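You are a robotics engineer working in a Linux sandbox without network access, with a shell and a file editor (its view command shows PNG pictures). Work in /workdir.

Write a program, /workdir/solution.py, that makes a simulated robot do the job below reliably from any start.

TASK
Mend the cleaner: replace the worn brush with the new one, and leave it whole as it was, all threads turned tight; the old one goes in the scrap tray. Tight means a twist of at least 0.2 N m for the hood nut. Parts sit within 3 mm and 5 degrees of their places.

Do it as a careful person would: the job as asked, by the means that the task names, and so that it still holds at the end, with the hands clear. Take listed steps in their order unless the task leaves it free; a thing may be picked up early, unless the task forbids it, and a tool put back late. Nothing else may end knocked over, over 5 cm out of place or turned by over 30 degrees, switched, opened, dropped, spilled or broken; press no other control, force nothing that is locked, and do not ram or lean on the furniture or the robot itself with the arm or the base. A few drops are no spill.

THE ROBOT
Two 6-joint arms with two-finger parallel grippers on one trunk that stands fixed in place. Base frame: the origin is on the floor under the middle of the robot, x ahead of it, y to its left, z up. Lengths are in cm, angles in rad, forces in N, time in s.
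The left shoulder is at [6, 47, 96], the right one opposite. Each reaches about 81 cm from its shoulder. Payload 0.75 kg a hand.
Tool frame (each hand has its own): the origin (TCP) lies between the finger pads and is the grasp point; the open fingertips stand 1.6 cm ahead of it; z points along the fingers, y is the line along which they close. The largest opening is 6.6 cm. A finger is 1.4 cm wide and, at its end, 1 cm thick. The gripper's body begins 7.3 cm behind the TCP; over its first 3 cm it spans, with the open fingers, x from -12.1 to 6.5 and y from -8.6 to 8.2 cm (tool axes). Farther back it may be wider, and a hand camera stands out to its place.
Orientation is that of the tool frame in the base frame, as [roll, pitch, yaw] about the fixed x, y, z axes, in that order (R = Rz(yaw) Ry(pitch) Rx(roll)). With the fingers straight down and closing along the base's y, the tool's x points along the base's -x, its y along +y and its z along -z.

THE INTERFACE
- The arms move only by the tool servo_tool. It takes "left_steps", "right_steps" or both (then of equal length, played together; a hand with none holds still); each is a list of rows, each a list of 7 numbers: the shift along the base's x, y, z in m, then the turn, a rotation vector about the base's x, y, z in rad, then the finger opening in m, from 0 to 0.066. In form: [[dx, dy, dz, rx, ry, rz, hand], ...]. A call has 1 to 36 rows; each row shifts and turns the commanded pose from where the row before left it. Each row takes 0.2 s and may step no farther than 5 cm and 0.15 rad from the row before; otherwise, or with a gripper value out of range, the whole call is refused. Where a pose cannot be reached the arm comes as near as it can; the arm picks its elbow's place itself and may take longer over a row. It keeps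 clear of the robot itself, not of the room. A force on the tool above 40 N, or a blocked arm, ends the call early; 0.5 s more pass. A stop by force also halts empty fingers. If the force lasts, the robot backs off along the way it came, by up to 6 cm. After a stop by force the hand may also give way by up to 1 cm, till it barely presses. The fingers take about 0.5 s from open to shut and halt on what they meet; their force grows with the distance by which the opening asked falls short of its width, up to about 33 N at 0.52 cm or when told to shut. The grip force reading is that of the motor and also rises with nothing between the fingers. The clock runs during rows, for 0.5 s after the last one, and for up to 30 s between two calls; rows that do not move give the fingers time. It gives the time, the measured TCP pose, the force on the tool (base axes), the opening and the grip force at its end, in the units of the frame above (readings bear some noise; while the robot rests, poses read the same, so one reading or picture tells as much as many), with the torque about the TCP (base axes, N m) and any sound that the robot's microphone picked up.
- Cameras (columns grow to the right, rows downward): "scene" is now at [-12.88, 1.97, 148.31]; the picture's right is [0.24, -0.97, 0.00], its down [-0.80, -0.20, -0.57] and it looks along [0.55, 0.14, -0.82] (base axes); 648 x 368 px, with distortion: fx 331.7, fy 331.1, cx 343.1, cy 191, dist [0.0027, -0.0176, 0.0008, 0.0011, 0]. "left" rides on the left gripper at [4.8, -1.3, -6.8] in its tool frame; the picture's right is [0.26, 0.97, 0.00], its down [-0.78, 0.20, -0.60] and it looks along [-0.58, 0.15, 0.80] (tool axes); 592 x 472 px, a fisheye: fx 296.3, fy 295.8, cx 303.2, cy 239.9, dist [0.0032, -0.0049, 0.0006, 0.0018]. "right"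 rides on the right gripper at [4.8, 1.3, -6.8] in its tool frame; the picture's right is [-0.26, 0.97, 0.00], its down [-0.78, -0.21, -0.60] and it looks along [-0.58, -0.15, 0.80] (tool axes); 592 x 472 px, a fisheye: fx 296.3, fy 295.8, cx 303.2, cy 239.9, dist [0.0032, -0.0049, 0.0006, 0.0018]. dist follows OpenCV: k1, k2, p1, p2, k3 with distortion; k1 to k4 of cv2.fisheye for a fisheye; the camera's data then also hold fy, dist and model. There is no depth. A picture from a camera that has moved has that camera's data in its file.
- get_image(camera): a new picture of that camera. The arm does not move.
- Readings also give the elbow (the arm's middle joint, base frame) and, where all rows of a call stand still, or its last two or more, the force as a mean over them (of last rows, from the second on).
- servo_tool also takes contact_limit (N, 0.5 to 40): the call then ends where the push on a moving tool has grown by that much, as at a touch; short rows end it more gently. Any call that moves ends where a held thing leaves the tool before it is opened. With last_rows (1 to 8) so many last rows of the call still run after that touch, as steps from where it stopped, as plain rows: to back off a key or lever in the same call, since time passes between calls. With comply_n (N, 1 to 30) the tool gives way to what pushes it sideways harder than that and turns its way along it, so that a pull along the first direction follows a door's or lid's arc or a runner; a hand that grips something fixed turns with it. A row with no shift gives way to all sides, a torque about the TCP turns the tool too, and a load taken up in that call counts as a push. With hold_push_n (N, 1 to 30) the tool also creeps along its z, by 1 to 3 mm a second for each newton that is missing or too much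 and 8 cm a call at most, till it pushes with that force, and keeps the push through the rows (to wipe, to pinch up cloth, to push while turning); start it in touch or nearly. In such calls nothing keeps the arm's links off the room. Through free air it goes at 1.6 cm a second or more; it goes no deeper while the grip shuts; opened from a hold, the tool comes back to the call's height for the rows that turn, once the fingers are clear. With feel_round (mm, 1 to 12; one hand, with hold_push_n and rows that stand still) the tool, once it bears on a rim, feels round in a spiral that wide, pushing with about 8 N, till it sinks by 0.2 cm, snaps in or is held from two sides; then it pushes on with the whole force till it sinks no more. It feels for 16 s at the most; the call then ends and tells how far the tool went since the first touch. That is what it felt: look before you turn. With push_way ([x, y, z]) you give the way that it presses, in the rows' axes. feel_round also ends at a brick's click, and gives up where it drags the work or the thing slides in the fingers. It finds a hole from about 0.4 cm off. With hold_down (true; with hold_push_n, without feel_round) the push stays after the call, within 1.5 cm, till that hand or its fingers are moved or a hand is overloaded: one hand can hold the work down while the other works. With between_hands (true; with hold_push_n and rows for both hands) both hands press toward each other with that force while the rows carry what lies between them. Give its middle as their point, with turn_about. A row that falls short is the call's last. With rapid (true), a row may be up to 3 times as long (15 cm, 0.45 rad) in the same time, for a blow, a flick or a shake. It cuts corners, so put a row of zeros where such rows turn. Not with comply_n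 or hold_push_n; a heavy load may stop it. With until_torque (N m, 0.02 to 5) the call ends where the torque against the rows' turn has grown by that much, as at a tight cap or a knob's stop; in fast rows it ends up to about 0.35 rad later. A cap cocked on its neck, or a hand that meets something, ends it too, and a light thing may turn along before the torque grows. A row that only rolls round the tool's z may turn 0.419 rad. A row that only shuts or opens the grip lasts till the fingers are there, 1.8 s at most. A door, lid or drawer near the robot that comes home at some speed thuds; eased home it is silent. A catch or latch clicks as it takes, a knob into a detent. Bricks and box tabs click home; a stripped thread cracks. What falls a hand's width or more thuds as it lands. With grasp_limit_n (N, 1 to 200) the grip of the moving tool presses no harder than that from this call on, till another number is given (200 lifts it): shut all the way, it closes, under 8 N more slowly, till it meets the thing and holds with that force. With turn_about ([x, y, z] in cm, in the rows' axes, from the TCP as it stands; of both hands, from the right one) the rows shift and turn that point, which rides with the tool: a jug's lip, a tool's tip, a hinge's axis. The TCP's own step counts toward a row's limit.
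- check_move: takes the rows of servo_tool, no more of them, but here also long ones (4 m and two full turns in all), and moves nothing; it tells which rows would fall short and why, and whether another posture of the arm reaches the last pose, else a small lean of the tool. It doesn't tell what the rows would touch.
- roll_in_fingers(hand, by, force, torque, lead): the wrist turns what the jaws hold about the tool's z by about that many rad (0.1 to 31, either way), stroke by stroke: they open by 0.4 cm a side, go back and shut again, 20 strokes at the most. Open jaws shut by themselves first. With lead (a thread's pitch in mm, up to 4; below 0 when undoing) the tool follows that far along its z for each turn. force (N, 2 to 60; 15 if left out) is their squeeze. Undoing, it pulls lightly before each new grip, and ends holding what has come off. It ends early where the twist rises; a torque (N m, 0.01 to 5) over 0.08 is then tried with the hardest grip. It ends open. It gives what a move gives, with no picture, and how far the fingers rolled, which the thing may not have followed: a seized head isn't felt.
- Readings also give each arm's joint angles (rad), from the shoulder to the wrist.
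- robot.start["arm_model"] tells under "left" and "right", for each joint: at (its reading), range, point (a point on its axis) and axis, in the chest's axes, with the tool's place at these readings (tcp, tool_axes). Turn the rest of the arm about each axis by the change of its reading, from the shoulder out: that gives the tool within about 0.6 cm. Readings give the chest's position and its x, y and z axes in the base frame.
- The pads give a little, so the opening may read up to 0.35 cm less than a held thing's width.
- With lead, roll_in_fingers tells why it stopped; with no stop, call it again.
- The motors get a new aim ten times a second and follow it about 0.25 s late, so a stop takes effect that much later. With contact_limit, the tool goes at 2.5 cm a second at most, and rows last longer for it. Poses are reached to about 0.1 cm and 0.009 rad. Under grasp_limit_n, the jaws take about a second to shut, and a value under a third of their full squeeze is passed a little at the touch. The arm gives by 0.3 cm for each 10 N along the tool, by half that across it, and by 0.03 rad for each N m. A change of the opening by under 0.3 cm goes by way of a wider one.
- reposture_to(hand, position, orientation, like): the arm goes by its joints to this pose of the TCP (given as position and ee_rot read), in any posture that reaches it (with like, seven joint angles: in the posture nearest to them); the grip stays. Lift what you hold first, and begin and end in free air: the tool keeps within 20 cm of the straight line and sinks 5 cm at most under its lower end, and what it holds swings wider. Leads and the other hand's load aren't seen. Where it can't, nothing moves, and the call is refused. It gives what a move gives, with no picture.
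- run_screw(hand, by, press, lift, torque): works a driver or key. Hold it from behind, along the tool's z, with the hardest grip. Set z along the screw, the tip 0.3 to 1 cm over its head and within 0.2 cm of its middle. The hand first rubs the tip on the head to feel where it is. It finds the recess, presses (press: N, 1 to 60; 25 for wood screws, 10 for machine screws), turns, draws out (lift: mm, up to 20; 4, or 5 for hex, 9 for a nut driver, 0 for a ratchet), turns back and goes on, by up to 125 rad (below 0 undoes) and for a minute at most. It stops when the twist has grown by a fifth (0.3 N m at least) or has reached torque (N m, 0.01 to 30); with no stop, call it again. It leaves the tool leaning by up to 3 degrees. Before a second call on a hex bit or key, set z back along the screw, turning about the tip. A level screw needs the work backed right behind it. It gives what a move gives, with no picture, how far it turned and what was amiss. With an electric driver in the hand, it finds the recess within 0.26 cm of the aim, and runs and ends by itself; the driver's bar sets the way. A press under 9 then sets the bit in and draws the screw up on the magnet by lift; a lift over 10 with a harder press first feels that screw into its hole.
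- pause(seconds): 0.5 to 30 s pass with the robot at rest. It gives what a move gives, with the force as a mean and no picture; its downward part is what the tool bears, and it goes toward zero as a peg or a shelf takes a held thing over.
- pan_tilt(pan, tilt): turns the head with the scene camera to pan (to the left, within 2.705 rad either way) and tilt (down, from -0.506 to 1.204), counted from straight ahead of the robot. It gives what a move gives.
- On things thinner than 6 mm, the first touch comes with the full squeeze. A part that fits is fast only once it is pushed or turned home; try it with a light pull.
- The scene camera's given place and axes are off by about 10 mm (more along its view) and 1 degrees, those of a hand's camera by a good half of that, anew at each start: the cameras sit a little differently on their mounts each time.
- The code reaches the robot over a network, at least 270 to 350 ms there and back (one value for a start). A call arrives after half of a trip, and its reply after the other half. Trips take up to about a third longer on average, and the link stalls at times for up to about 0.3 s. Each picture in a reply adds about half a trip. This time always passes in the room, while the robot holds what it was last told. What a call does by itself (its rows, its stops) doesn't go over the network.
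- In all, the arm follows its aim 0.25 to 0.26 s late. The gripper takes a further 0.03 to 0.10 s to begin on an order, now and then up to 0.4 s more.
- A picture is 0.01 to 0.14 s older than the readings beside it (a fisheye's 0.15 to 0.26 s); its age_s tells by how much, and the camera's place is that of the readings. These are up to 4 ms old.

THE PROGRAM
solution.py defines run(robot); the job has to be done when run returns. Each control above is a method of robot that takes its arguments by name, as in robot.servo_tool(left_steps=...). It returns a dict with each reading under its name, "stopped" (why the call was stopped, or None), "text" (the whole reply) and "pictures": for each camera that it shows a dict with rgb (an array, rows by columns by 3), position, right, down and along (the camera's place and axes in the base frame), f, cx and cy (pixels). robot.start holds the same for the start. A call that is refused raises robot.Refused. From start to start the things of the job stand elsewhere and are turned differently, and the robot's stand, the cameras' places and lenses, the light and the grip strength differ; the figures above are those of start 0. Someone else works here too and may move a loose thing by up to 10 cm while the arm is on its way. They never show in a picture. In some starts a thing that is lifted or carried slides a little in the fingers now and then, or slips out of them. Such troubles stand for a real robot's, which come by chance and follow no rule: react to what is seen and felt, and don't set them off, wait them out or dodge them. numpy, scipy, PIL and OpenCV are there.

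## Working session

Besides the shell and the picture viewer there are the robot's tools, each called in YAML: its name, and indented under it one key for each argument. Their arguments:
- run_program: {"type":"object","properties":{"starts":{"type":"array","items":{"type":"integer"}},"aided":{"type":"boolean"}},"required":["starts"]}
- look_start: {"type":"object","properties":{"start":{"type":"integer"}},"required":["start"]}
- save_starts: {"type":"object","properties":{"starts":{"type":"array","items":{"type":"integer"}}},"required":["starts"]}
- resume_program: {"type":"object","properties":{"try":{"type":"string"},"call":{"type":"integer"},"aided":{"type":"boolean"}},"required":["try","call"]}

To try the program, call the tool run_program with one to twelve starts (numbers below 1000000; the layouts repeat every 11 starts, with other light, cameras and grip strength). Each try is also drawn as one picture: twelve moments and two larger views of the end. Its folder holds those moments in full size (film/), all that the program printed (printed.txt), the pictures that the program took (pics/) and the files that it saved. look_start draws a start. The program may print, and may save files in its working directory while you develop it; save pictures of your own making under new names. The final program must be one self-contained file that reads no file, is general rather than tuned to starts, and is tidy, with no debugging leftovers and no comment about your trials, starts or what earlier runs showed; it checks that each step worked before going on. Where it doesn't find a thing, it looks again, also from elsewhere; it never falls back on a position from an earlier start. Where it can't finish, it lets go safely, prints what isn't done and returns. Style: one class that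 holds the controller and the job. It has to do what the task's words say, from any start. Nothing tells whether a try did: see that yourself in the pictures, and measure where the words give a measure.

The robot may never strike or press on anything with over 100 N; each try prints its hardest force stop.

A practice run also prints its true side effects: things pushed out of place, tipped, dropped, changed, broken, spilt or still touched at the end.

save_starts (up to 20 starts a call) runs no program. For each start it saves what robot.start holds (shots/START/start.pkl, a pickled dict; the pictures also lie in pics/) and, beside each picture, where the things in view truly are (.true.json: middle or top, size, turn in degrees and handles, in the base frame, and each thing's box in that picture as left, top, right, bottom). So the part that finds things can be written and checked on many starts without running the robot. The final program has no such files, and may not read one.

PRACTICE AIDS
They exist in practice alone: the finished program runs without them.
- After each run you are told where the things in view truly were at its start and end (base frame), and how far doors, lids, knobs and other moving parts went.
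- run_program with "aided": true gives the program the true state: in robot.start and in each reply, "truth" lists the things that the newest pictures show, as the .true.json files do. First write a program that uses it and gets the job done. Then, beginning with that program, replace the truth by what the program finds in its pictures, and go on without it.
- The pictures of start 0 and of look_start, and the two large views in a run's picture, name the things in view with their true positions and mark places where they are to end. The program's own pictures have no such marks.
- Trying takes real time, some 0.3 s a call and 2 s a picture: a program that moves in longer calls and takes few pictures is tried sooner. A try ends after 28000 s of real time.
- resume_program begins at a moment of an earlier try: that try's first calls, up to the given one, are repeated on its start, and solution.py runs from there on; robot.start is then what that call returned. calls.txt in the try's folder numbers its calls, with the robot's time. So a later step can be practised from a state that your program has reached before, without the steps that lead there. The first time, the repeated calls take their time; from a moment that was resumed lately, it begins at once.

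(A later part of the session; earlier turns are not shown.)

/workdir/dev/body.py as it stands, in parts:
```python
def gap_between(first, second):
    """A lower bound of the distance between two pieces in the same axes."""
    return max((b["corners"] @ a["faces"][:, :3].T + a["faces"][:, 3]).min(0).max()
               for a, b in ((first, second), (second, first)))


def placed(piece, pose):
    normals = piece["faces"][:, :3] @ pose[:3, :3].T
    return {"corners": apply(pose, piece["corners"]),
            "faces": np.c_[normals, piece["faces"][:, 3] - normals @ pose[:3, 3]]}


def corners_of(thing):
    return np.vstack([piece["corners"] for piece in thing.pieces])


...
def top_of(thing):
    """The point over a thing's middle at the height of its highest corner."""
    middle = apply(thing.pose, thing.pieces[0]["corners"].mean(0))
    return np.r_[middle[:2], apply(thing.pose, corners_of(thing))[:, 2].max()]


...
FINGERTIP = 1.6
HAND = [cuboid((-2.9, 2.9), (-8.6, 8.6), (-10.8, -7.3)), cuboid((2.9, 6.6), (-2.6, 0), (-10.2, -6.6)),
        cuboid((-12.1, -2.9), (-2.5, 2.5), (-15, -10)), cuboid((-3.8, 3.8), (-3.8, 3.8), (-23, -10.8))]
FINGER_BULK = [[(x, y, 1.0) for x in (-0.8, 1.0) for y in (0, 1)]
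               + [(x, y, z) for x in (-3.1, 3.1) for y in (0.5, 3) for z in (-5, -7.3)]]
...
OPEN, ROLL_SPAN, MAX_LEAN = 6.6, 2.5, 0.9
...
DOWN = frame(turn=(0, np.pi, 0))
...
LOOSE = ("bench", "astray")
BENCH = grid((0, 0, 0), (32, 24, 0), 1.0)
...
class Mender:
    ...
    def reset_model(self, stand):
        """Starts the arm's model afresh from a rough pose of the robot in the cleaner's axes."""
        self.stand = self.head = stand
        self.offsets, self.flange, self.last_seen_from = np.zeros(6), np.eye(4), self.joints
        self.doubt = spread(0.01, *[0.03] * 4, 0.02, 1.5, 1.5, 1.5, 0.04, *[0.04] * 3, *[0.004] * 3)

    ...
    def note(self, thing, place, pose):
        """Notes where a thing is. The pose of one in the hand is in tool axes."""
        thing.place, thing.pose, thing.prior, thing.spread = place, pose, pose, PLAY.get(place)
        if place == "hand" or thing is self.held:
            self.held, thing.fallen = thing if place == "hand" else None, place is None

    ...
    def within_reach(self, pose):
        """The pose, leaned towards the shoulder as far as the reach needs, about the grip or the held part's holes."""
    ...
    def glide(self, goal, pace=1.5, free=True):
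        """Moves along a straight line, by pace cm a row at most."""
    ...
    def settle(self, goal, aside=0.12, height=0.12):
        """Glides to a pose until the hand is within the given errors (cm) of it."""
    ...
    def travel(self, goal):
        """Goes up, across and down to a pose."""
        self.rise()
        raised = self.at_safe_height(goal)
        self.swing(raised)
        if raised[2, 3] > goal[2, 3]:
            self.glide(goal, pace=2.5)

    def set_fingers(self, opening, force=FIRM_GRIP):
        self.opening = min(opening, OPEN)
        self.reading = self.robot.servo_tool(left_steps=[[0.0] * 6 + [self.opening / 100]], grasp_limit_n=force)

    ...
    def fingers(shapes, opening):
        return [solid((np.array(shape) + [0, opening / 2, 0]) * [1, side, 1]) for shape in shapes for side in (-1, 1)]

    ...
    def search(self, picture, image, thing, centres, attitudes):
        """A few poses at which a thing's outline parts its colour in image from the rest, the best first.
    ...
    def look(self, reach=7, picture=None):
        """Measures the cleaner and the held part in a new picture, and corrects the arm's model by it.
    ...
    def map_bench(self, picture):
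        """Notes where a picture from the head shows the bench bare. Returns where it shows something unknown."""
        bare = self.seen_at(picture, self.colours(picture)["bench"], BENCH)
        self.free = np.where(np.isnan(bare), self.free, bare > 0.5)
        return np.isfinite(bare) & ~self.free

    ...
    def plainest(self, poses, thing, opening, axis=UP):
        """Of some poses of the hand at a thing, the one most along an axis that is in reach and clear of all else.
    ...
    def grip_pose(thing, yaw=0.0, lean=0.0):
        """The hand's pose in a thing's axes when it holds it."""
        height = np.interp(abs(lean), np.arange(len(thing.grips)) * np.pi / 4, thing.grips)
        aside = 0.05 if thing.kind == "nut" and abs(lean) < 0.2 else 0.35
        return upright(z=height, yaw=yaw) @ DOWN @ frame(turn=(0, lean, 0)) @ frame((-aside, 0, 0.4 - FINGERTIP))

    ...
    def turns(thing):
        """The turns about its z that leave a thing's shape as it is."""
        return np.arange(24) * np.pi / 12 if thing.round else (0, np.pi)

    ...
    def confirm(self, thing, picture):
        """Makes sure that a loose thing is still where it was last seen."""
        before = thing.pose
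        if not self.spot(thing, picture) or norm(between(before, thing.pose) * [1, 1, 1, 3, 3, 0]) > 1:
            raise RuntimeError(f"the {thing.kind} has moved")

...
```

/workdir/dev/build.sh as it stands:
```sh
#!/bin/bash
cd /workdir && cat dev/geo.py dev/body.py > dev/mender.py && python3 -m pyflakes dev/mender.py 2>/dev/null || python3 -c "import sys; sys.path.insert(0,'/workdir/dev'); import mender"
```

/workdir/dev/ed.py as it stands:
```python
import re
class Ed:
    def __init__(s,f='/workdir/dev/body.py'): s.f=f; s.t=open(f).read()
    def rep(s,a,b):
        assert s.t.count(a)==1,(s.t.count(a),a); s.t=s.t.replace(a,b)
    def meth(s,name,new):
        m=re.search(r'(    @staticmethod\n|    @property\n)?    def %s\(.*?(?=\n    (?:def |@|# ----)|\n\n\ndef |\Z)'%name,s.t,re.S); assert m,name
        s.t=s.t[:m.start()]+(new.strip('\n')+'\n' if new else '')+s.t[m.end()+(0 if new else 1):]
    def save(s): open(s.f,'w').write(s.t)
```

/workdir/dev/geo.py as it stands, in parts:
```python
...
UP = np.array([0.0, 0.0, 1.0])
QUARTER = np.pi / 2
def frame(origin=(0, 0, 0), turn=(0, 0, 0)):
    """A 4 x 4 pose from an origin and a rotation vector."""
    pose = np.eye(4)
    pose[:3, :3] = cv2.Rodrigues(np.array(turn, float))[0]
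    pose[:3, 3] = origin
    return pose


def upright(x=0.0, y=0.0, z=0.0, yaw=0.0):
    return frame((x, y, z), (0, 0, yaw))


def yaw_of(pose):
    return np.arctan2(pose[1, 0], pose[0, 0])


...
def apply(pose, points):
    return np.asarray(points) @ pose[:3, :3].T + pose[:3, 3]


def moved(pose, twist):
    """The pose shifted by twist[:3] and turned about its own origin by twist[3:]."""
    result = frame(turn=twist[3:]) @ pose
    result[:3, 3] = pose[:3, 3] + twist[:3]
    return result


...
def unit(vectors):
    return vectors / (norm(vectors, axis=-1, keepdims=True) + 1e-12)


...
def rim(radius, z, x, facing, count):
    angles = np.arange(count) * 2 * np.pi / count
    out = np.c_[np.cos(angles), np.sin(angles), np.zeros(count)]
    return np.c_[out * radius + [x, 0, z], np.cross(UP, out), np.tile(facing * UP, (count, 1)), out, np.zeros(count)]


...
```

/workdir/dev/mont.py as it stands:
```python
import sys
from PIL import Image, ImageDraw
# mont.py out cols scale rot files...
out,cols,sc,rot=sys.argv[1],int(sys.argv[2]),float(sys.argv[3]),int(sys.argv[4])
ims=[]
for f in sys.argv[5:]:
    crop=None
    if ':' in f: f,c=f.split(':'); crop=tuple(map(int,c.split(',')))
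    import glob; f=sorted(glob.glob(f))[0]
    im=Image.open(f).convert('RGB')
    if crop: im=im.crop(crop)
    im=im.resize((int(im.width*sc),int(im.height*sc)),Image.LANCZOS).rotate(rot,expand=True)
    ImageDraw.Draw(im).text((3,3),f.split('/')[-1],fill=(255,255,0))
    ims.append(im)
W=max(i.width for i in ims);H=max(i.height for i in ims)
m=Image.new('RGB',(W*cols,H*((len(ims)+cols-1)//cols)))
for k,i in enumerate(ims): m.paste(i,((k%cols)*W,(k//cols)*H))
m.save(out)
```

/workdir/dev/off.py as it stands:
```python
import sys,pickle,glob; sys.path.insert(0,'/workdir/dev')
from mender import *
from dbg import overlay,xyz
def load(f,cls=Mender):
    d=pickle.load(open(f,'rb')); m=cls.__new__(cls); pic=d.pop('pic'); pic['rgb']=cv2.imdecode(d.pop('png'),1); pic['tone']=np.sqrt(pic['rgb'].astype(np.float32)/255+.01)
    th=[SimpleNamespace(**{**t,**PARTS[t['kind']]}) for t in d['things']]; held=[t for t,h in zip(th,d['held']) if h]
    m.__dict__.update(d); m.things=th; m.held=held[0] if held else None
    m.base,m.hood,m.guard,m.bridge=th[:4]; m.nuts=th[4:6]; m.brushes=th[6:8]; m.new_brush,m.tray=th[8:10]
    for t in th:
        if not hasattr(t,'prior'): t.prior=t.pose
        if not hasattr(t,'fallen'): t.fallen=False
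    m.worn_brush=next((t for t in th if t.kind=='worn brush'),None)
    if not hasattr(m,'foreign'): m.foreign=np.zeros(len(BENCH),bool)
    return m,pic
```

```bash
cd /workdir/runs; ../dev/sl 029_start110 218 245 150 | grep -v " move \| look \| search \| fitc\| try"; echo; ../dev/sl 028_start129 300 335 150 | grep -v " move \| look \| search \| fitc\| try"; echo; ../dev/sl 029_start110 504 560 150 | grep -v " move \| search \| fitc\| try"; ../dev/sl 029_start110 615 645 150 | grep -v " move \| search \| fitc\| try"
```

```text
[218 506.4] !! servo_tool stopped in row 10 (left hand): the held thing left the tool; the commanded pose is now the measured one []
[218 509.5] push 6 [0.46 0. 16.5 -179.78 0.15] err [-0.04 0.08 -0.09] F [-3.9 2.4 -1.5] gap 0.01
[218 509.5] MISHAP the bridge left the fingers
[220 512.5] fingers 1.61 () 1.62 0.1 [0.43 0.05 16.41 -179.88 0.08]
[220 512.5] > pick bridge
[221 514.2] fingers 4.0 () 4.01 0.1 [0.45 -0.01 16.41 -179.88 0.23]
[221 514.2] > find bridge
[222 514.2] spot hood True bench m=0.97 [0.05 11.04 -0. 0.16 0.19]
[222 514.2] spot guard True bench m=0.96 [18.19 6.85 0.06 -0. 0.11]
[222 514.2] spot nut True bench m=0.89 [-11.14 14.97 0.02 0.01 0.03]
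[222 514.2] spot nut True bench m=0.50 [-15.99 15.82 -0. 0.01 0.03]
[222 514.2] spot brush True bench m=0.50 [14.52 13.87 -0.02 -0.04 0.08]
[222 514.2] spot tray True bench m=0.59 [-18.04 6.81 -0.12 -89.13 0.29]
[222 514.2] spot bridge True astray m=0.96 [-0.02 0.05 9.36 0.11 2.29]
[224 519.8] spot bridge True astray m=0.94 [-0.06 0.07 9.39 0.22 2.8 ]
[227 525.7] spot bridge True astray m=0.96 [-0.03 0.09 9.29 0.38 3.57]
[231 535.6] fingers 0 (10,) 2.39 9.3 [0.42 -0.01 11.07 -179.64 3.75]
[232 538.5] push 6 [0.42 -0.01 16.45 -179.64 3.75] err [-0.01 0.07 -0.54] F [15.6 -8.7 0.5] gap 2.39
[233 538.5] > park bridge
[234 538.5] spot tray True bench m=0.94 [-17.94 6.89 -0.14 -89.79 0.36]
[234 538.5] spot brush True bench m=0.83 [14.54 13.87 -0.02 -0.04 0.1 ]
[234 538.5] > put_down
[235 543.5] push 3 [0.43 0.05 16.44 -179.58 3.95] err [0.03 0.06 -0.07] F [1.4 -2. -0.6] gap 2.39
[239 554.1] push 9 [-16.52 -5.02 1.4 -179.79 0.7 ] err [0.07 0.01 0.13] F [11.7 -14.9 0.4] gap 2.36
[241 557.4] fingers 4.0 () 3.97 0.0 [-16.45 -4.98 1.5 -179.85 0.66]
[242 561.5] push 12 [-16.45 -4.96 16.2 -179.85 0.57] err [-0.03 0.08 -0.54] F [1. -1.6 -2.7] gap 3.97
[243 561.5] spot bridge True bench m=0.97 [-17.03 -5.05 -0.01 -0.02 0.01]
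[243 561.5] == step 6
[243 561.5] > tell_worn_brush
[245 567.8] worn [-1.73 0. 4.4 0. 0. ]
[245 567.8] == step 7
[245 567.8] > pick worn brush

[300 654.2] !! servo_tool stopped in row 14 (left hand): the held thing left the tool; the commanded pose is now the measured one []
[300 657.8] push 12 [21.11 4.92 16.61 -179.83 8.22] err [0.04 -0.05 -0.41] F [-1.5 0.4 2.1] gap 0.0
[300 657.8] MISHAP the bridge left the fingers
[302 660.3] fingers 1.6 {} 1.6 0.0 [21.17 4.87 16.21 -179.94 8.33]
[302 660.3] > pick bridge
[303 661.6] fingers 4.0 {} 4.01 0.2 [21.21 4.87 16.24 -179.94 8.45]
[303 661.6] > find bridge
[304 661.6] spot hood True bench m=0.50 [1.09 11.73 0.07 -0.02 0.1 ]
[304 661.6] spot guard True bench m=0.53 [18.1 10.72 0.08 0.03 0.09]
[304 661.6] spot nut True bench m=0.50 [-9.89 16.13 0.04 0. 0.04]
[304 661.6] spot nut True bench m=0.50 [-15.04 15.67 0.04 -0. 0.02]
[304 661.6] spot worn brush True bench m=0.50 [-7.88 -9.61 0.2 64.65 0.34]
[304 661.6] spot tray True bench m=0.50 [-7.92 -9.29 -0.03 -25.02 0.39]
[304 661.6] spot bridge True astray m=0.79 [20.73 8.41 0.94 0.55 10.72]
[306 676.5] spot bridge True astray m=0.70 [20.69 8.61 0.8 0.31 12.83]
[307 690.6] push 3 [20.71 8.36 16.2 -179.94 0.57] err [-0.05 0.01 0.11] F [6.2 -1.8 0.8] gap 4.01
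[310 696.6] spot bridge True astray m=0.96 [20.76 8.7 0.66 0.18 24.57]
[317 713.8] TRUE bearing bridge [(20.72, 8.41, 0.9, 0.0, 158)]
[317 715.1] fingers 0 {} 2.36 33.5 [20.82 7.85 2.45 173.42 21.82]
[318 719.3] push 12 [20.75 7.96 17.05 172.83 21.15] err [0.01 0.06 0.08] F [-1.2 0.5 -1.3] gap 2.37
[319 719.3] > fit_on bridge
[320 723.8] > align
[326 733.5] push 5 [0.04 0.19 13.07 -179.51 17.58] err [-0.01 0.01 -0.03] F [2.5 -2.6 0.4] gap 2.37
[327 736.5] push 7 [0.04 0.19 10.77 -179.51 17.58] err [0.06 -0.02 0.49] F [4.3 -5.1 7.2] gap 2.37
[330 739.9] fingers 4.0 {} 4.06 0.1 [0.12 0.08 11.31 -179.44 18.02]
[331 742.8] push 6 [0.12 0.08 16.12 -179.44 18.02] err [-0.07 0.15 -0.1 ] F [-5.5 5.6 -2. ] gap 4.06
[331 742.8] == step 10
[331 742.8] > pick hood
[332 744.0] fingers 6.800000000000001 {} 6.61 0.0 [0.05 0.09 16.03 -179.36 17.81]
[332 744.0] > find hood
[334 747.3] spot hood True bench m=0.97 [1.08 11.69 0.02 0.12 0.07]

[504 1125.0] push 4 [-5.56 -0.03 16.2 43.29 0.61] err [0.04 0.14 -0.08] F [7.8 -6. 0.3] gap 4.16
[504 1125.0] == step 13
[504 1125.0] > pick nut
[505 1126.1] fingers 4.1 () 4.16 0.1 [-5.52 0.07 16.12 43.68 0.77]
[505 1126.1] > find nut
[507 1131.8] look m=0.57 hand [-15.79 15.83 16.31 -179.64 0.16] corr [-0.01 0. -0.01] 0.1deg
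[507 1131.8] spot nut True bench m=0.91 [-16.07 15.86 0. 0.01 0.05]
[510 1138.5] look m=0.50 hand [-15.95 15.94 4.2 -179.93 0.18] corr [0. 0. -0.] 0.0deg
[510 1138.5] spot nut True bench m=0.93 [-16.03 15.88 0.04 0.04 0.07]
[514 1146.2] TRUE hood nut [(-16.05, 15.91, 0.8, 51.0, 2), (-5.59, 0.07, 11.9, 89.0, 0)]
[514 1148.5] fingers 0 (10,) 2.41 8.6 [-16.05 15.79 2.21 -179.96 0.16]
[515 1148.5] !! servo_tool stopped in row 13 (left hand): the held thing left the tool; the commanded pose is now the measured one []
[515 1148.5] TRUE worn brush [(-17.96, 6.93, 2.7, 0.0, 0)]
[515 1152.0] push 12 [-16.05 15.79 16.76 -179.96 0.16] err [-0.15 -0.1 -0.89] F [0.3 -1.7 4.4] gap 0.37
[515 1152.0] MISHAP the nut left the fingers
[517 1154.5] fingers 1.6 () 1.57 0.0 [-16.19 15.73 15.74 179.98 0.8 ]
[517 1154.5] > pick nut
[518 1155.8] fingers 4.1 () 4.08 0.0 [-16.19 15.73 15.74 179.98 0.8 ]
[518 1155.8] > find nut
[519 1155.8] look m=0.50 hand [-16.18 15.75 15.73 179.99 0.74] corr [0.01 0.02 -0.01] 0.1deg
[519 1155.8] spot worn brush True bench m=0.79 [-18.01 6.84 0.23 0.21 0.31]
[519 1155.8] spot tray True bench m=0.85 [-18.04 6.87 -0.19 -90.28 0.37]
[519 1155.8] spot nut True bench m=0.95 [-19.48 14.28 0. -0.02 0. ]
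[521 1159.5] look m=0.50 hand [-19.39 14.64 15.31 -179.88 1.23] corr [0. 0. 0.] 0.0deg
[521 1159.5] spot nut True astray m=0.82 [-19.59 14.22 0.3 -0.22 4.88]
[522 1165.6] push 3 [-19.39 14.64 16.2 -179.88 1.23] err [-0.01 -0.08 0.08] F [4. -6.6 0.2] gap 4.08
[525 1172.5] look m=0.56 hand [-19.47 14.34 4.61 104.71 4.72] corr [-0.02 0.04 -0.04] 0.3deg
[525 1172.5] spot nut True astray m=0.72 [-19.49 14.4 0.09 -1.41 4.62]
[528 1183.9] fingers 0 (10,) 2.45 8.9 [-19.36 14.12 2.22 103.11 4.25]
[529 1188.0] push 12 [-19.36 14.12 16.78 103.11 4.25] err [0.01 0.11 -0.01] F [-2.9 3.4 -3.6] gap 2.45
[530 1188.0] look m=0.68 hand [-19.33 14.29 16.76 103.12 4. ] corr [0.02 0.06 -0.02] 0.2deg held m=0.83 [0.11 0. 2.2 ] [0.2 0.15] at [-19.43 14.53 14.
[530 1188.0] > start_thread nut
[532 1196.3] fingers 0 (200,) 2.37 32.2 [5.83 0.02 17. -108.85 1.89]
[532 1196.3] > align
[533 1196.3] look m=0.90 hand [5.83 -0.05 17. -108.57 1.76] corr [0. -0.07 0. ] 0.4deg held m=0.84 [0.1 0. 2.2] [1.02 0.33] at [5.73 -0.16 14.8 71.41 
[535 1199.5] look m=0.93 hand [5.49 0.27 14.29 -108.76 2.09] corr [0.04 -0. 0.01] 0.1deg held m=0.85 [0.11 -0.01 2.19] [0.93 0.29] at [5.38 0.15 12.11
[537 1202.6] look m=0.92 hand [5.47 0.14 14.46 -108.96 1.5 ] corr [0. 0.03 -0.06] 0.0deg held m=0.87 [0.09 -0. 2.23] [0.82 0.16] at [5.39 0.03 12.24 7
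[539 1205.8] look m=0.93 hand [5.51 0.15 14.49 -108.97 1.39] corr [0. -0. 0.03] 0.1deg held m=0.82 [0.1 -0. 2.2] [0.96 0.29] at [5.43 0.02 12.29 71.02
[541 1208.8] look m=0.92 hand [5.49 0.09 14.72 -109.01 1.22] corr [-0. 0.01 -0.03] 0.0deg held m=0.90 [0.1 -0. 2.21] [0.78 0.17] at [5.43 -0.03 12.5 7
[543 1212.1] look m=0.94 hand [5.6 0.04 14.85 -109.03 1.14] corr [0.02 0.02 -0.01] 0.0deg held m=0.87 [0.09 0. 2.23] [0.73 0.11] at [5.54 -0.07 12.62 
[545 1215.1] look m=0.94 hand [5.42 0.09 14.65 -109.03 1.03] corr [0.01 0. 0.01] 0.0deg held m=0.90 [0.09 -0. 2.22] [0.78 0.16] at [5.36 -0.02 12.43 7
[547 1218.2] look m=0.92 hand [5.57 0.1 14.76 -108.93 0.98] corr [-0.01 0.01 -0.01] 0.0deg held m=0.87 [0.08 -0. 2.23] [0.9 0.19] at [5.52 -0.01 12.53
[549 1224.0] push 5 [5.65 0.11 13.28 -108.87 0.92] err [0.03 0.05 0.73] F [7.5 -2.9 10.6] gap 2.36
[550 1224.0] TRUE hood nut [(5.59, 0.07, 12.4, -20.0, 0), (-5.59, 0.07, 11.9, 89.0, 0)]
[550 1229.0] roll -2.5 {} ->-2.491 [5.53 0.16 13.97 -34. 1.97] twist 0.01 gap 2.37
[551 1230.9] pull False rise -0.01 F [-2.2, 1.8, -12.5]
[553 1234.2] fingers 4.1 () 4.06 0.1 [5.45 0.18 13.95 -34.2 3.38]
[553 1234.2] > tighten nut
[554 1236.8] push 4 [5.45 0.18 16.2 -34.2 3.38] err [-0.11 0.08 -0.3 ] F [10. -5.6 -0.4] gap 4.06
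[556 1242.2] look m=0.94 hand [5.67 0.07 16.05 -108.56 0.41] corr [-0.03 -0.03 0.04] 0.1deg
[558 1245.5] TRUE hood nut [(5.59, 0.07, 12.4, -19.0, 0), (-5.59, 0.07, 11.9, 89.0, 0)]
[558 1246.8] fingers 0 (200,) 2.4 34.1 [5.53 -0.07 14. -108.61 0.38]
[559 1246.8] TRUE hood nut [(5.59, 0.07, 12.3, 55.0, 0), (-5.59, 0.07, 11.9, 89.0, 0)]
[559 1253.1] roll -2.5 {'until_torque': 0.19} ->-2.492 [5.59 -0. 13.9 -34.46 2. ] twist 0.03 gap 2.4
[615 1392.0] TRUE hood nut [(5.59, 0.07, 11.9, -20.0, 0), (-5.59, 0.07, 11.9, 89.0, 0)]
[615 1393.3] roll 0.9000000002787245 {'until_torque': 0.19} ->0.923 [5.57 0.09 13.18 160.43 1.35] twist 0.07 gap 2.37
[616 1393.3] TRUE hood nut [(5.59, 0.07, 11.9, -31.0, 0), (-5.59, 0.07, 11.9, 89.0, 0)]
[616 1394.6] roll 0.7000000002787246 {'until_torque': 0.19} ->0.726 [5.49 0.09 13.2 149. 1.5 ] twist 0.05 gap 2.37
[617 1394.6] TRUE hood nut [(5.59, 0.07, 11.9, -43.0, 0), (-5.59, 0.07, 11.9, 89.0, 0)]
[617 1395.8] roll 0.5000000002787246 {'until_torque': 0.19} ->0.527 [5.52 0.1 13.2 137.59 1.68] twist 0.07 gap 2.37
[618 1395.8] TRUE hood nut [(5.59, 0.07, 11.9, -55.0, 0), (-5.59, 0.07, 11.9, 89.0, 0)]
[618 1397.1] roll 0.3000000002787246 {'until_torque': 0.19} ->0.326 [5.53 0.1 13.22 126.05 1.74] twist 0.07 gap 2.37
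[619 1397.1] TRUE hood nut [(5.59, 0.07, 11.9, -66.0, 0), (-5.59, 0.07, 11.9, 89.0, 0)]
[619 1398.3] roll 0.10000000027872458 {'until_torque': 0.19} ->0.126 [5.54 0.16 13.1 114.57 1.95] twist 0.07 gap 2.37
[620 1398.3] TRUE hood nut [(5.59, 0.07, 11.9, -77.0, 0), (-5.59, 0.07, 11.9, 89.0, 0)]
[620 1399.6] roll -0.09999999972127543 {'until_torque': 0.19} ->-0.068 [5.54 0.14 13.14 103.45 1.96] twist 0.07 gap 2.37
[621 1399.6] TRUE hood nut [(5.59, 0.07, 11.9, -89.0, 0), (-5.59, 0.07, 11.9, 89.0, 0)]
[621 1400.9] roll -0.29999999972127545 {'until_torque': 0.19} ->-0.272 [5.64 0.15 13.19 91.88 2.02] twist 0.08 gap 2.37
[622 1400.9] TRUE hood nut [(5.59, 0.07, 11.9, -100.0, 0), (-5.59, 0.07, 11.9, 89.0, 0)]
[622 1402.2] roll -0.49999999972127546 {'until_torque': 0.19} ->-0.471 [5.63 0.15 13.19 80.48 2.11] twist 0.13 gap 2.37
[623 1402.2] TRUE hood nut [(5.59, 0.07, 11.9, -111.0, 0), (-5.59, 0.07, 11.9, 89.0, 0)]
[623 1403.4] roll -0.6999999997212755 {'until_torque': 0.19} ->-0.661 [5.61 0.16 13.15 69.67 2.01] twist 0.17 gap 2.37
[623 1403.4] > turn_tight
[624 1403.4] TRUE hood nut [(5.59, 0.07, 11.9, -113.0, 0), (-5.59, 0.07, 11.9, 89.0, 0)]
[624 1404.7] roll -0.7399999997212755 {} ->-0.702 [5.65 0.14 13.17 67.47 1.84] twist 0.25 gap 2.37
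[625 1404.7] TRUE hood nut [(5.59, 0.07, 11.9, -115.0, 0), (-5.59, 0.07, 11.9, 89.0, 0)]
[625 1406.0] roll -0.7799999997212755 {} ->-0.733 [5.6 0.18 13.11 65.71 1.72] twist 0.26 gap 2.37
[626 1406.0] TRUE hood nut [(5.59, 0.07, 11.9, -117.0, 0), (-5.59, 0.07, 11.9, 89.0, 0)]
[626 1407.2] roll -0.8199999997212756 {} ->-0.770 [5.65 0.14 13.16 63.57 1.88] twist 0.33 gap 2.37
[627 1407.2] TRUE hood nut [(5.59, 0.07, 11.9, -119.0, 0), (-5.59, 0.07, 11.9, 89.0, 0)]
[627 1408.5] roll -0.8599999997212756 {} ->-0.812 [5.6 0.16 13.1 61.18 1.77] twist 0.31 gap 2.37
[628 1408.5] TRUE hood nut [(5.59, 0.07, 11.9, -121.0, 0), (-5.59, 0.07, 11.9, 89.0, 0)]
[628 1409.8] roll -0.8999999997212756 {} ->-0.848 [5.6 0.16 13.1 59.12 1.79] twist 0.29 gap 2.37
[629 1411.2] roll -0.9399999997212757 {} ->-0.890 [5.6 0.09 13.18 56.72 1.85] twist 0.31 gap 2.37
[630 1411.2] TRUE hood nut [(5.59, 0.07, 11.9, -122.0, 0), (-5.59, 0.07, 11.9, 89.0, 0)]
[630 1412.5] roll -0.9799999997212757 {} ->-0.937 [5.64 0.06 13.18 54.19 1.72] twist 0.28 gap 2.42
[631 1413.8] roll -1.0199999997212756 {} ->-0.974 [5.59 0.1 13.13 51.91 1.88] twist 0.34 gap 2.42
[632 1413.8] TRUE hood nut [(5.59, 0.07, 11.9, -123.0, 0), (-5.59, 0.07, 11.9, 89.0, 0)]
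[632 1415.1] roll -1.0599999997212757 {} ->-1.025 [5.56 0.07 13.12 49.01 1.83] twist 0.21 gap 2.37
[633 1416.4] roll -1.0999999997212757 {} ->-1.066 [5.52 0.06 13.12 46.68 1.74] twist 0.22 gap 2.35
[634 1417.6] roll -1.1399999997212757 {} ->-1.105 [5.59 0.09 13.12 44.58 1.66] twist 0.24 gap 2.34
[635 1418.9] roll -1.1799999997212758 {} ->-1.138 [5.59 0.07 13.23 42.7 1.74] twist 0.30 gap 2.33
[636 1418.9] TRUE hood nut [(5.59, 0.07, 11.9, -130.0, 0), (-5.59, 0.07, 11.9, 89.0, 0)]
[636 1420.1] roll -1.3799999997212757 {'until_torque': 0.19} ->-1.311 [5.58 0.1 13.12 32.78 1.74] twist 0.50 gap 2.35
[636 1420.1] > turn_tight
[637 1420.1] TRUE hood nut [(5.59, 0.07, 11.9, -132.0, 0), (-5.59, 0.07, 11.9, 89.0, 0)]
[637 1421.4] roll -1.4199999997212758 {} ->-1.361 [5.59 0.12 13.12 30.09 1.5 ] twist 0.49 gap 2.35
[638 1421.4] TRUE hood nut [(5.59, 0.07, 11.9, -133.0, 0), (-5.59, 0.07, 11.9, 89.0, 0)]
[638 1422.6] roll -1.4599999997212758 {} ->-1.395 [5.59 0.1 13.12 28.14 1.55] twist 0.52 gap 2.35
[640 1426.0] fingers 4.1 () 4.08 0.1 [5.56 0.04 13.16 27.91 2.81]
[641 1428.7] push 5 [5.56 0.04 16.2 27.91 2.81] err [0.06 0.03 -0.14] F [2.7 -1.2 -1. ] gap 4.08
[641 1428.7] == step 14
[641 1428.7] > scene_view
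[645 1436.8] fingers 4.1 () 4.08 0.2 [20.48 9.23 21.85 179.95 3.04]
[645 1436.8] == withdraw
```

```bash
cd /workdir/runs; for r in 029_start110 028_start129; do n=$(grep "> drag" $r/log.txt | cut -c2-5); ../dev/sl $r $((n-8)) $((n+22)) 150 | grep -v " move \| search \| fitc\| try\| look"; echo; done
```

```text
[296 678.6] fingers 4.0 () 3.96 0.0 [-16.66 -5.16 3.85 -179.88 0.59]
[297 682.5] push 11 [-16.65 -5.14 16.2 -179.88 1.3 ] err [0.08 0.03 -0.65] F [15.1 -19.8 1.2] gap 3.96
[297 682.5] > pick bridge
[298 683.6] fingers 4.0 () 3.96 0.1 [-16.61 -5.11 15.49 -179.88 0.9 ]
[298 683.6] > find bridge
[299 685.9] push 3 [-16.61 -5.1 16.2 -179.88 1.18] err [0.06 0.06 -0.1 ] F [-4.4 5.2 -4.4] gap 3.96
[301 688.1] spot bridge True bench m=0.77 [-20.14 -0.53 -0.05 0.73 0.08]
[303 694.8] spot bridge True bench m=0.97 [-20.09 -0.53 -0.05 0.65 0.09]
[303 694.8] > make_room bridge
[303 694.8] > drag bridge
[304 698.7] fingers 5.28 () 5.28 0.0 [-19.96 -0.46 15.93 -179.9 0.17]
[307 705.3] spot bridge True bench m=0.96 [-20.12 -0.47 -0.05 0.24 0.23]
[309 711.8] push 7 [-20.09 -0.93 1.1 90.65 0. ] err [0.02 -0.13 1.22] F [0.1 0.3 12.9] gap 5.26
[310 711.8] TRUE bearing bridge [(-18.6, -2.47, 0.4, -2.0, 0)]
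[310 715.5] push 10 [-17.6 -3.43 1.1 90.65 0. ] err [-0.66 -0.24 1.27] F [-7. 6.4 8.9] gap 5.28
[311 718.6] push 7 [-17.6 -3.43 4.35 90.65 0. ] err [0.02 0.05 -0.05] F [-2.8 2.3 -1.7] gap 5.27
[312 720.0] fingers 4.0 () 3.97 0.0 [-17.58 -3.38 4.3 90.71 0.11]
[312 720.0] > find bridge
[313 723.6] push 10 [-17.58 -3.38 16.2 90.71 0.11] err [-0.03 -0.04 -0.13] F [0.4 -1.5 -1.8] gap 3.97
[315 727.1] spot bridge True astray m=0.97 [-18.63 -2.51 0.01 -2.24 1.88]
[318 733.8] spot bridge True astray m=0.97 [-18.51 -2.46 -0.1 -2.25 3.62]
[322 744.5] fingers 0 (10,) 2.38 9.7 [-18.24 -2.57 1.69 177.77 3.45]
[323 748.6] push 12 [-18.24 -2.57 16.52 177.77 3.45] err [-0.03 -0.03 -0.5 ] F [5.6 -7. -2.1] gap 2.38
[324 748.6] > fit_on bridge

[336 750.6] TRUE brush hood [(-3.82, 7.21, 3.0, 5.0, 0)]
[337 753.3] spot hood True bench m=0.67 [-3.89 7.34 0.07 3.77 0.08]
[337 753.3] MISHAP the hood has moved
[339 758.4] fingers 6.6 {} 6.61 0.1 [1.42 11.69 8.88 -179.91 0.2 ]
[340 761.5] push 7 [1.42 11.69 16.2 -179.91 0.2 ] err [0.01 -0.05 0.1 ] F [3.1 -2.2 0.3] gap 6.61
[340 761.5] > pick hood
[341 762.6] fingers 6.800000000000001 {} 6.61 0.0 [1.44 11.63 16.3 -179.9 0.17]
[341 762.6] > find hood
[343 765.4] spot hood True bench m=0.97 [-3.83 7.26 0.03 5.29 0.1 ]
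[343 765.4] > make_room hood
[343 765.4] > drag hood
[346 772.3] spot hood True bench m=0.88 [-3.83 7.19 0.01 5.3 0.17]
[347 774.7] fingers 0 {} 0.0 26.0 [-3.42 7.16 9.59 179.9 0.05]
[349 780.2] push 7 [-3.43 7.27 6.24 180. 0. ] err [0.06 -0.09 1.5 ] F [-8.9 7.7 16.8] gap 0.0
[350 780.2] TRUE brush hood [(-4.03, 8.13, 3.6, 5.0, 16)]
[350 784.1] push 11 [-6.14 9.97 6.24 180. 0. ] err [2.04 -0.56 1.62] F [2. 5.6 9.4] gap 0.0
[351 784.1] TRUE brush hood [(-3.96, 7.78, 3.0, 2.0, 0)]
[351 787.4] push 8 [-6.14 9.97 9.74 180. 0. ] err [-0.02 0.18 0.07] F [1.4 -2.8 -1.5] gap 0.0
[352 788.9] fingers 6.800000000000001 {} 6.58 0.0 [-6.23 10.12 9.86 -179.96 0.21]
[352 788.9] > find hood
[353 792.0] push 7 [-6.23 10.12 16.2 -179.96 0.21] err [0.05 -0. 0.19] F [0.6 -0.6 -0.3] gap 6.58
[355 794.3] spot hood True bench m=0.95 [-3.95 7.82 0. 1.58 0.2 ]
[357 797.7] spot hood True bench m=0.97 [-3.93 7.81 0. 1.75 0.17]
[360 804.1] spot hood True bench m=0.94 [-3.96 7.85 0.07 1.77 0.14]
```

```bash
cd /workdir/runs; cat > ../dev/moves.py <<'EOF'
import sys,re,numpy as np
for r in sys.argv[1:]:
    last={}; out=[]
    for l in open(r+'/log.txt'):
        m=re.search(r'> (?:park|fit_on|scrap|start_thread|drag) (.*)',l) or re.search(r'MISHAP the (.*) left the',l)
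        if m: last.pop(m.group(1),None)
        m=re.search(r'spot (.*) True \w+ m=(\S+) \[(.*)\]',l)
        if m and float(m.group(2))>.7:
            k=m.group(1); p=np.array(m.group(3).split(),float)[:2]
            if k in last and min(np.linalg.norm(q-p) for q in last[k])>2 and not(k=='nut' and len(last[k])<2): out.append(f"{l[1:5]} {k} {last[k][-1].round().tolist()}->{p.round().tolist()}")
            last[k]=(last.get(k,[]) if k=='nut' else [])+[p] if not(k=='nut' and k in last and min(np.linalg.norm(q-p) for q in last[k])<2) else last[k]
    print(r,'; '.join(out))
EOF
python3 ../dev/moves.py 02[4-9]*
```

```text
024_start0 
024_start2 
024_start7 
024_start8 
025_start100 
025_start101 
025_start102 
025_start103 
025_start104 
025_start105 
025_start106 
025_start107 
025_start108 
025_start109 
025_start110 
025_start111 
026_start112 
026_start113 
026_start114 
026_start115 
026_start116 
026_start117 
026_start118 
026_start119 
026_start120 
026_start121 
026_start122 
026_start123 
027_start122 
027_start124 
027_start125 
027_start126 
027_start127 
027_start128 
027_start129 
027_start130 
027_start131 
027_start132 
027_start134 
027_start135 
028_start122  281 brush [-6.0, 10.0]->[4.0, 7.0]
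028_start124  331 bridge [18.0, 5.0]->[29.0, -7.0];  344 bridge [29.0, -7.0]->[18.0, 5.0];  360 bridge [18.0, 6.0]->[29.0, -7.0];  372 bridge [29.0, -7.0]->[18.0, 5.0];  397 bridge [17.0, 6.0]->[29.0, -7.0];  410 bridge [29.0, -7.0]->[18.0, 5.0];  431 bridge [18.0, 5.0]->[29.0, -7.0]
028_start125 
028_start129  343 hood [1.0, 12.0]->[-4.0, 7.0]
029_start110  301 bridge [-17.0, -5.0]->[-20.0, -1.0];  315 bridge [-20.0, -0.0]->[-19.0, -3.0]
029_start114 
029_start122 
029_start124  386 guard [9.0, 15.0]->[2.0, 13.0]
029_start125  375 guard [-11.0, 16.0]->[-19.0, 16.0]
029_start126 
029_start128  353 guard [18.0, 8.0]->[14.0, 15.0]
029_start129  302 bridge [21.0, 5.0]->[19.0, -1.0]
029_start132 
029_start136 
029_start137 
029_start138 
```

```bash
cd /workdir/dev; cat t_spot.py; V=2 python3 t_spot.py 029_start132:300:3 2>&1 | cut -c1-160 | head -40; python3 mont.py /tmp/m.png 2 1 0 ../runs/029_start132/ov/0300.jpg ../runs/029_start132/ov/0314.jpg
```

```text
import os; os.environ['OMP_NUM_THREADS']='1'
import sys,time
from off import *
np.set_printoptions(precision=2,suppress=True,linewidth=200)
V=int(os.environ.get('V',1))
class M(Mender):
    def try_at(s,thing,place,pose,pic):
        a=xyz(pose); r=super().try_at(thing,place,pose,pic); (r>.55 or V>1) and not Q and print('   try',place,a,'->',xyz(thing.pose,1),'m=%.2f'%r); return r
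    def search(s,*a,**k):
        t=time.process_time(); r=super().search(*a,**k); V>1 and print('   search',len(r),'%.1fs'%(time.process_time()-t)); return r
def go(run,call,idx,out,fallen=True):
    m,pic=load(f'/workdir/runs/{run}/ov/{call:04d}.pkl',M)
    t=m.things[idx]
    if fallen: t.place=None; t.fallen=True; m.held=None
    t0=time.process_time()
    if pic['model']=='fisheye': m.look(picture=pic)
    else: m.fit_cleaner(pic, spread(1.2, 1.2, 1.2, 0.015, 0.015, 0.015), 3)
    global Q; Q=True
    for o in m.things:
        if o.place in LOOSE and o is not t: m.spot(o,pic,False)
    Q=False
    r=m.spot(t,pic)
    cv2.imwrite(out.replace('.jpg','c.png'),np.nan_to_num(m.colours(pic,t)[t.colour]*255,nan=100))
    print(run,call,t.kind,r,t.place,xyz(t.pose,1),'m=%.2f'%t.match,'cleaner m=%.2f'%pic['match'],'%.1fs'%(time.process_time()-t0))
    if r:
        t0=time.process_time(); g=m.choose_grip(t,t.pose)
        print('  grip',None if g is None else (xyz(t.pose@g@DOWN), 'room %.2f'%m.room(t.pose@g,t.width+1.6,t)),'%.1fs'%(time.process_time()-t0))
    overlay(m,pic,out); return m,pic,t
if __name__=='__main__':
    for i,a in enumerate(sys.argv[1:]):
        r,c,k=a.split(':'); go(r,int(c),int(k),f'/tmp/o{i}.jpg')
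[ WARN:0@6.831] global loadsave.cpp:1063 imwrite_ Unsupported depth image for selected encoder is fallbacked to CV_8U.
   search 0 0.0s
   search 3 2.3s
   try bench [-16.8  -12.     0.     0.37   0.  ] -> [-16.82 -12.11  -0.05  -1.95   0.06] m=0.30
   try bench [-23.   -12.     0.     0.37   0.  ] -> [-23.   -11.92  -0.05  -1.61   0.03] m=0.23
   try bench [-12.4  -12.4    0.    11.83   0.  ] -> [-12.42 -12.29  -0.    12.84   0.01] m=0.27
   try astray [0.  0.  9.3 0.  0. ] -> [ 0.34  0.12  9.02 -0.65  1.83] m=0.40
   search 1 0.0s
   try astray [-16.8  -12.     0.     0.37   0.  ] -> [-16.8  -12.2   -0.39  -0.7    6.8 ] m=0.25
   search 1 0.0s
   try astray [-16.8  -11.84   0.47   0.37  22.92] -> [-16.74 -11.88   0.3   -1.78  31.39] m=0.22
   search 1 0.0s
   try astray [-16.8  -12.16   0.47   0.37  22.92] -> [-16.68 -12.13   0.35  -0.05  20.33] m=0.38
   search 1 0.0s
   try astray [-16.8  -11.41   0.87   0.37  45.84] -> [-16.76 -11.46   0.41  -1.91  53.35] m=0.36
   search 1 0.0s
   try astray [-16.8  -11.99   0.87   0.37  45.84] -> [-16.74 -12.27   0.94  -1.45  59.83] m=0.96
029_start132 300 bridge True astray [-16.74 -12.27   0.94  -1.45  59.83] m=0.96 cleaner m=0.93 4.2s
  grip None 0.0s
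```

View /tmp/m.png

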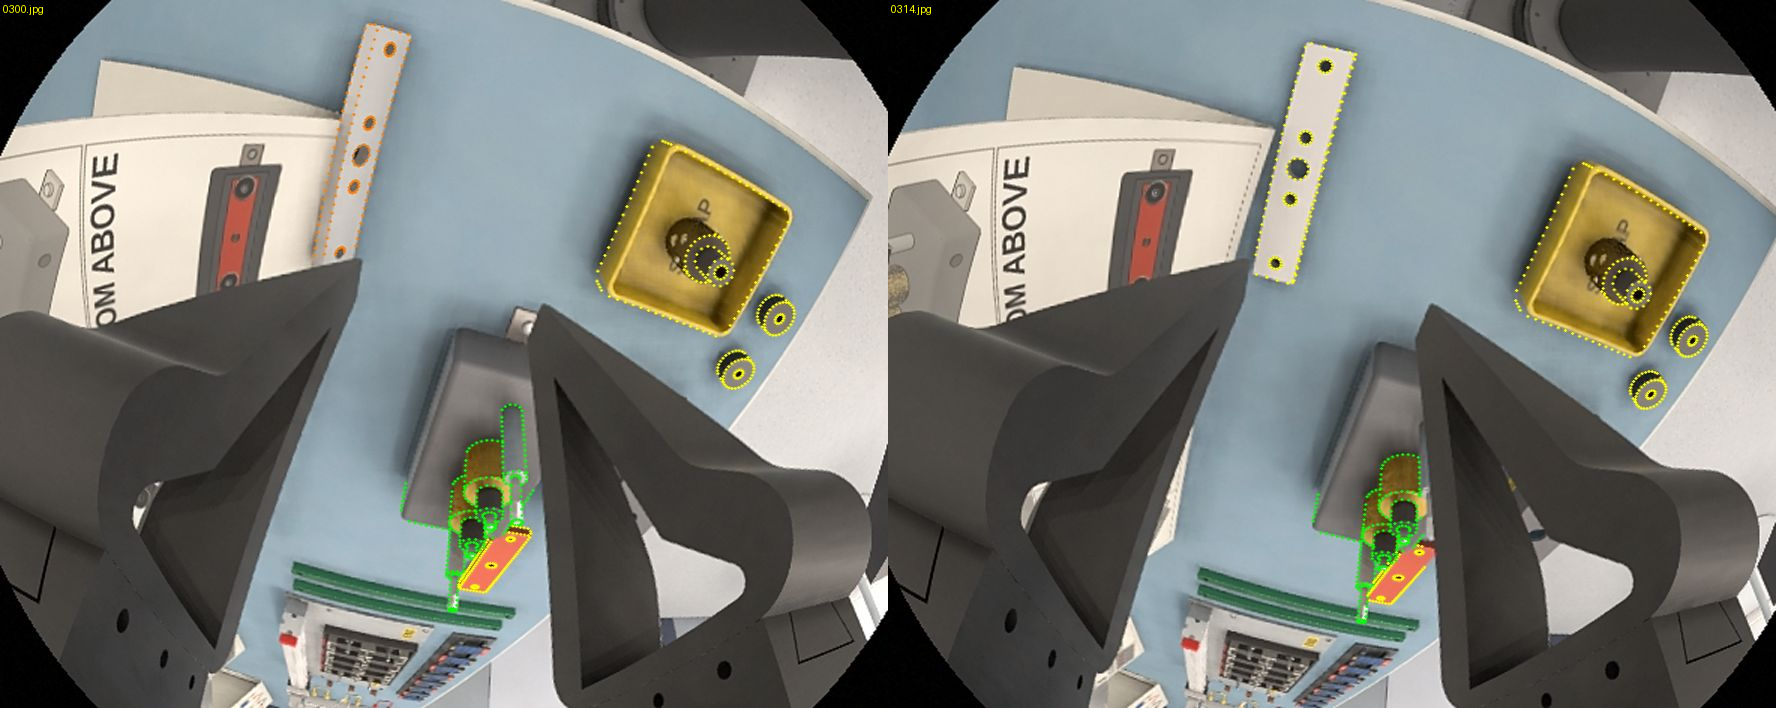

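```bash
cd /workdir/dev; cp body.py body_v3.py; cat > /tmp/e1.py <<'EOF'
import sys; sys.path.insert(0,'/workdir/dev')
from ed import Ed
e=Ed()
e.meth('room','''
    def obstacles(self, ignore=None):
        """The pieces of all things but one, where they stand."""
        return [placed(piece, thing.pose) for thing in self.things for piece in thing.pieces
                if thing.place not in (None, "hand") and thing is not ignore]

    def room(self, hand, opening, obstacles):
        """The least distance from the hand to some pieces; 0 where it would touch the bench."""
        own = [placed(piece, hand) for piece in HAND + self.fingers(FINGER_BULK, opening)]
        if min(piece["corners"][:, 2].min() for piece in own) < 0.3:
            return 0.0
        return min(gap_between(piece, other) for piece, other in product(own, obstacles))
''')
e.rep('''        cramped = []
''','''        cramped, obstacles = [], self.obstacles(thing)
''')
e.rep('room = self.room(self.within_reach(pose), opening, thing)','room = self.room(self.within_reach(pose), opening, obstacles)')
e.meth('choose_grip','''
    def choose_grip(self, thing, pose):
        """The hand's pose in the axes of a thing at a pose, or None. Takes a tipped part so that it can be set up.

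        Where the hood stands close to something, it is taken higher up, with the hand tipped away from that.
        """
        steps = (len(thing.grips) - 1) * 8
        grips = [pose @ self.grip_pose(thing, yaw, lean / 10)
                 for yaw, lean in product(self.turns(thing), range(-steps, steps + 1))]
        hand = self.plainest(grips, thing, thing.width + 1.6, UP if thing is self.worn_brush else pose[:3, 2])
        if hand is None and thing is self.hood:
            hand = self.plainest([grip @ frame(-0.8 * UP, (roll, 0, 0)) for grip in grips for roll in (0, -0.15, 0.15)],
                                 thing, OPEN, pose[:3, 2])
        return None if hand is None else inv(pose) @ hand
''')
e.meth('parking_places','''
    def parking_places(self, thing, wanted=None):
        """Bare places, well off a wanted thing, where the hand can put a part down and take it up again.

        Roomy ones come first, near the cleaner and back from the bench's edge; those kept for other parts come last.
        """
        def cost(spot):
            (x, y, _), yaw, (penalty, *_) = spot
            return penalty + np.hypot(x, y - 9) - 6 * yaw + 3 * max(0, 2 - y) + 3 * max(0, y + 6 - edge)

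        def boxes(pieces, extra=0.0):
            return [(piece["corners"][:, :2].min(0) - extra, piece["corners"][:, :2].max(0) + extra) for piece in pieces]

        size, covered, edge = corners_of(thing).max(0)[:2], BENCH[~self.free, :2], BENCH[self.free, 1].max(initial=0)
        standing = self.obstacles(thing)
        planned = [placed(other.pieces[0], other.parking) for other in self.things
                   if other.parking is not None and other is not thing]
        apart = boxes([placed(wanted.pieces[0], wanted.pose)] if wanted and wanted.place else [], 4.0)
        taken = {False: np.array(apart + boxes(standing)), True: np.array(apart + boxes(standing + planned))}
        for centre, yaw, (_, margin, gap, lean, spare_plans) in sorted(
                product(BENCH[self.free], (0,) if thing.round else (0, -QUARTER), PARKING_GRADES), key=cost):
            half, (low, high) = (size[::-1] if yaw else size) + margin, taken[spare_plans].swapaxes(0, 1)
            if (np.all((low < centre[:2] + half) & (high > centre[:2] - half), 1).any()
                    or np.all(np.abs(covered - centre[:2]) < np.maximum(half, half - margin + 2), 1).sum() > 2):
                continue
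            pose = upright(*centre, yaw)
            hand = self.within_reach(pose @ self.grip_pose(thing))
            if -hand[2, 2] > np.cos(lean) and self.room(hand, thing.width + 1.6, standing + planned * spare_plans) > gap:
                yield pose
''')
e.meth('plan_drag','''
    def drag_shifts(self, thing, level):
        """Shifts over the bare bench that take a loose thing to where, lying level, it can be gripped; short ones first."""
        obstacles, axes = self.obstacles(thing), np.r_[level[:3, :2].T, -level[:3, :2].T]
        ways = axes[::2] if thing is self.hood else rim(1, 0, 0, 1, 12)[:, :3] if thing.round else axes
        for distance, way in product(range(2, 17, 2), ways):
            path = [placed(thing.pieces[0], frame(step * way) @ thing.pose) for step in range(1, distance + 2)]
            if (min(gap_between(piece, other) for piece, other in product(path, obstacles)) > -0.2
                    and not self.foreign[KDTree(BENCH).query(path[-1]["corners"])[1]].any()):
                end = frame(distance * way) @ level
                grip = self.choose_grip(thing, end)
                if grip is not None and self.room(end @ grip, thing.width + 1.6, obstacles) > 0.55:
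                    yield distance * way

    def plan_drag(self, thing, level):
        """The fingers' opening, the pose from which they set to a thing, and the shifts from there that draw it free.

        They reach behind it or, where there is no room, press on its top.
        """
        def touches(point, way):
            return [upright(*point, np.arctan2(way[1], way[0]) + yaw) @ DOWN @ frame(turn=(0, lean, 0))
                    @ frame((-0.4, 0, -FINGERTIP)) for yaw, lean in product((0, np.pi), (0, -0.3, 0.3, -0.6, 0.6))]

        top, plans = top_of(thing), []
        corners = apply(thing.pose, corners_of(thing)) - top
        for shift in self.drag_shifts(thing, level):
            way = unit(shift)
            opening = 0.4 * np.ptp(corners @ np.cross(UP, way))
            for gap in (1.5, 2.3, 3.1):
                behind = np.r_[top[:2], 0.2] + ((corners @ way).min() - gap) * way
                touch = self.plainest(touches(behind, way), None, opening)
                if touch is not None and self.room(self.within_reach(frame(shift + gap * way) @ touch),
                                                   opening, self.obstacles(thing)) > 0.1:
                    return opening, touch, np.zeros(3), shift + (gap - 0.3) * way
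            plans.append(shift + 0.7 * way)
        opening, height = 0.4 * np.ptp(corners_of(thing)[:, 0]), apply(level, corners_of(thing))[:, 2].max()
        touch = self.plainest(touches(top, level[:3, 1]), thing, opening)
        if not plans or touch is None or height > 3.1:
            raise RuntimeError(f"the hand has no room at the {thing.kind}")
        return opening, touch, UP * (height - top[2] - 1.3), plans[0]
''')
e.meth('drag','''
    def drag(self, thing):
        """Draws a loose thing out of a cramped or far place, or off what it leans on, with the fingertips."""
        top = top_of(thing)
        if thing.place not in LOOSE or thing.pose[2, 3] > 3:
            raise RuntimeError(f"the hand has no room at the {thing.kind}")
        level = thing.pose if thing.round else upright(*top[:2], 0, yaw_of(thing.pose))
        opening, touch, press, shift = self.plan_drag(thing, level)
        over = UP * (top[2] - apply(touch, FINGERTIP * UP)[2])
        self.set_fingers(opening)
        self.travel(frame(over + 2 * UP) @ touch)
        self.confirm(thing, self.look())
        self.settle(frame(over + 0.8 * UP) @ touch, 0.2, 0.4)
        for goal in (press, press + shift, shift - unit(shift) + over + 2 * UP):
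            self.glide(frame(goal) @ touch, pace=0.5, free=False)
        self.note(thing, "astray", frame(shift) @ level)
        thing.fallen = True
''')
e.rep('''        pose[1, 3] = 0
        return pose @ upright(yaw=np.arctan2(-pose[1, 0], pose[1, 1])) if thing.round else pose
''','''        if thing.round:
            pose = pose @ upright(yaw=np.arctan2(-pose[1, 0], pose[1, 1]))
        return moved(pose, [0, -pose[1, 3], 0, *np.cross(pose[:3, 1], [0, np.sign(pose[1, 1]), 0])])
''')
e.rep('''            thing.fallen = thing.pose[2, 2] < 0.9
''','''            thing.parking, thing.fallen = None, thing.pose[2, 2] < 0.9
''')
e.rep('''                self.reset_model(picture["pose"] @ inv(given))
''','''                self.reset_model(picture["pose"] @ inv(given))
                self.map_bench(picture)
''')
e.rep('''# Places from which to look''','''# Grades of a place for a part: cost, margin round the part, room and lean of the hand, and whether it spares others' places.
PARKING_GRADES = [(0, 2.2, 0.7, 0.06, True), (5, 1.4, 0.7, 0.06, True), (40, 1.0, 0.4, 0.13, True),
                  (80, 1.0, 0.4, 0.13, False), (120, 0.7, 0.15, 0.5, False)]
# Places from which to look''')
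e.save()
EOF
grep -n "Places from which" geo.py body.py; python3 /tmp/e1.py; ./build.sh; grep -n "self.room(" body.py; sed -i 's/m.room(t.pose@g,t.width+1.6,t)/m.room(t.pose@g,t.width+1.6,m.obstacles(t))/' t_spot.py; grep -n "fitc\|scene_view\|sight_cleaner" ../runs/026_start112/log.txt | head; ls ../runs/026_start112/ov | head -30
```

```text
body.py:134:# Places from which to look over the bench: x, y and the wrist's roll.
805:            room = self.room(self.within_reach(pose), opening, obstacles)
878:            if -hand[2, 2] > np.cos(lean) and self.room(hand, thing.width + 1.6, standing + planned * spare_plans) > gap:
891:                if grip is not None and self.room(end @ grip, thing.width + 1.6, obstacles) > 0.55:
911:                if touch is not None and self.room(self.within_reach(frame(shift + gap * way) @ touch),
13:[  10   10.3] > sight_cleaner_from_head
15:[  11   10.3]   fitc m=0.85 [-53.    37.42  75.97]
17:[  11   10.3] > sight_cleaner_from_hand
21:[  13   19.7]   fitc m=0.94 [-10.2    0.68  29.67]
30:[  19   38.2] > scene_view
32:[  21   42.9]   fitc m=0.88 [-53.28  36.93  75.86]
147:[  97  203.1]     > scene_view
149:[  99  207.1]       fitc m=0.88 [-53.32  36.98  75.89]
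290:[ 216  447.9]     > scene_view
292:[ 218  451.5]       fitc m=0.90 [-53.08  36.62  75.96]
0004.pkl
0006.pkl
0008.pkl
0010.pkl
0011.jpg
0011.pkl
0013.jpg
0013.pkl
0015.jpg
0015.pkl
0017.jpg
0017.pkl
0019.jpg
0019.pkl
0021.jpg
0021.pkl
0025.jpg
0025.pkl
0033.jpg
0033.pkl
0042.jpg
0042.pkl
0050.jpg
0050.pkl
0057.jpg
0057.pkl
0065.jpg
0065.pkl
0073.jpg
0073.pkl
```

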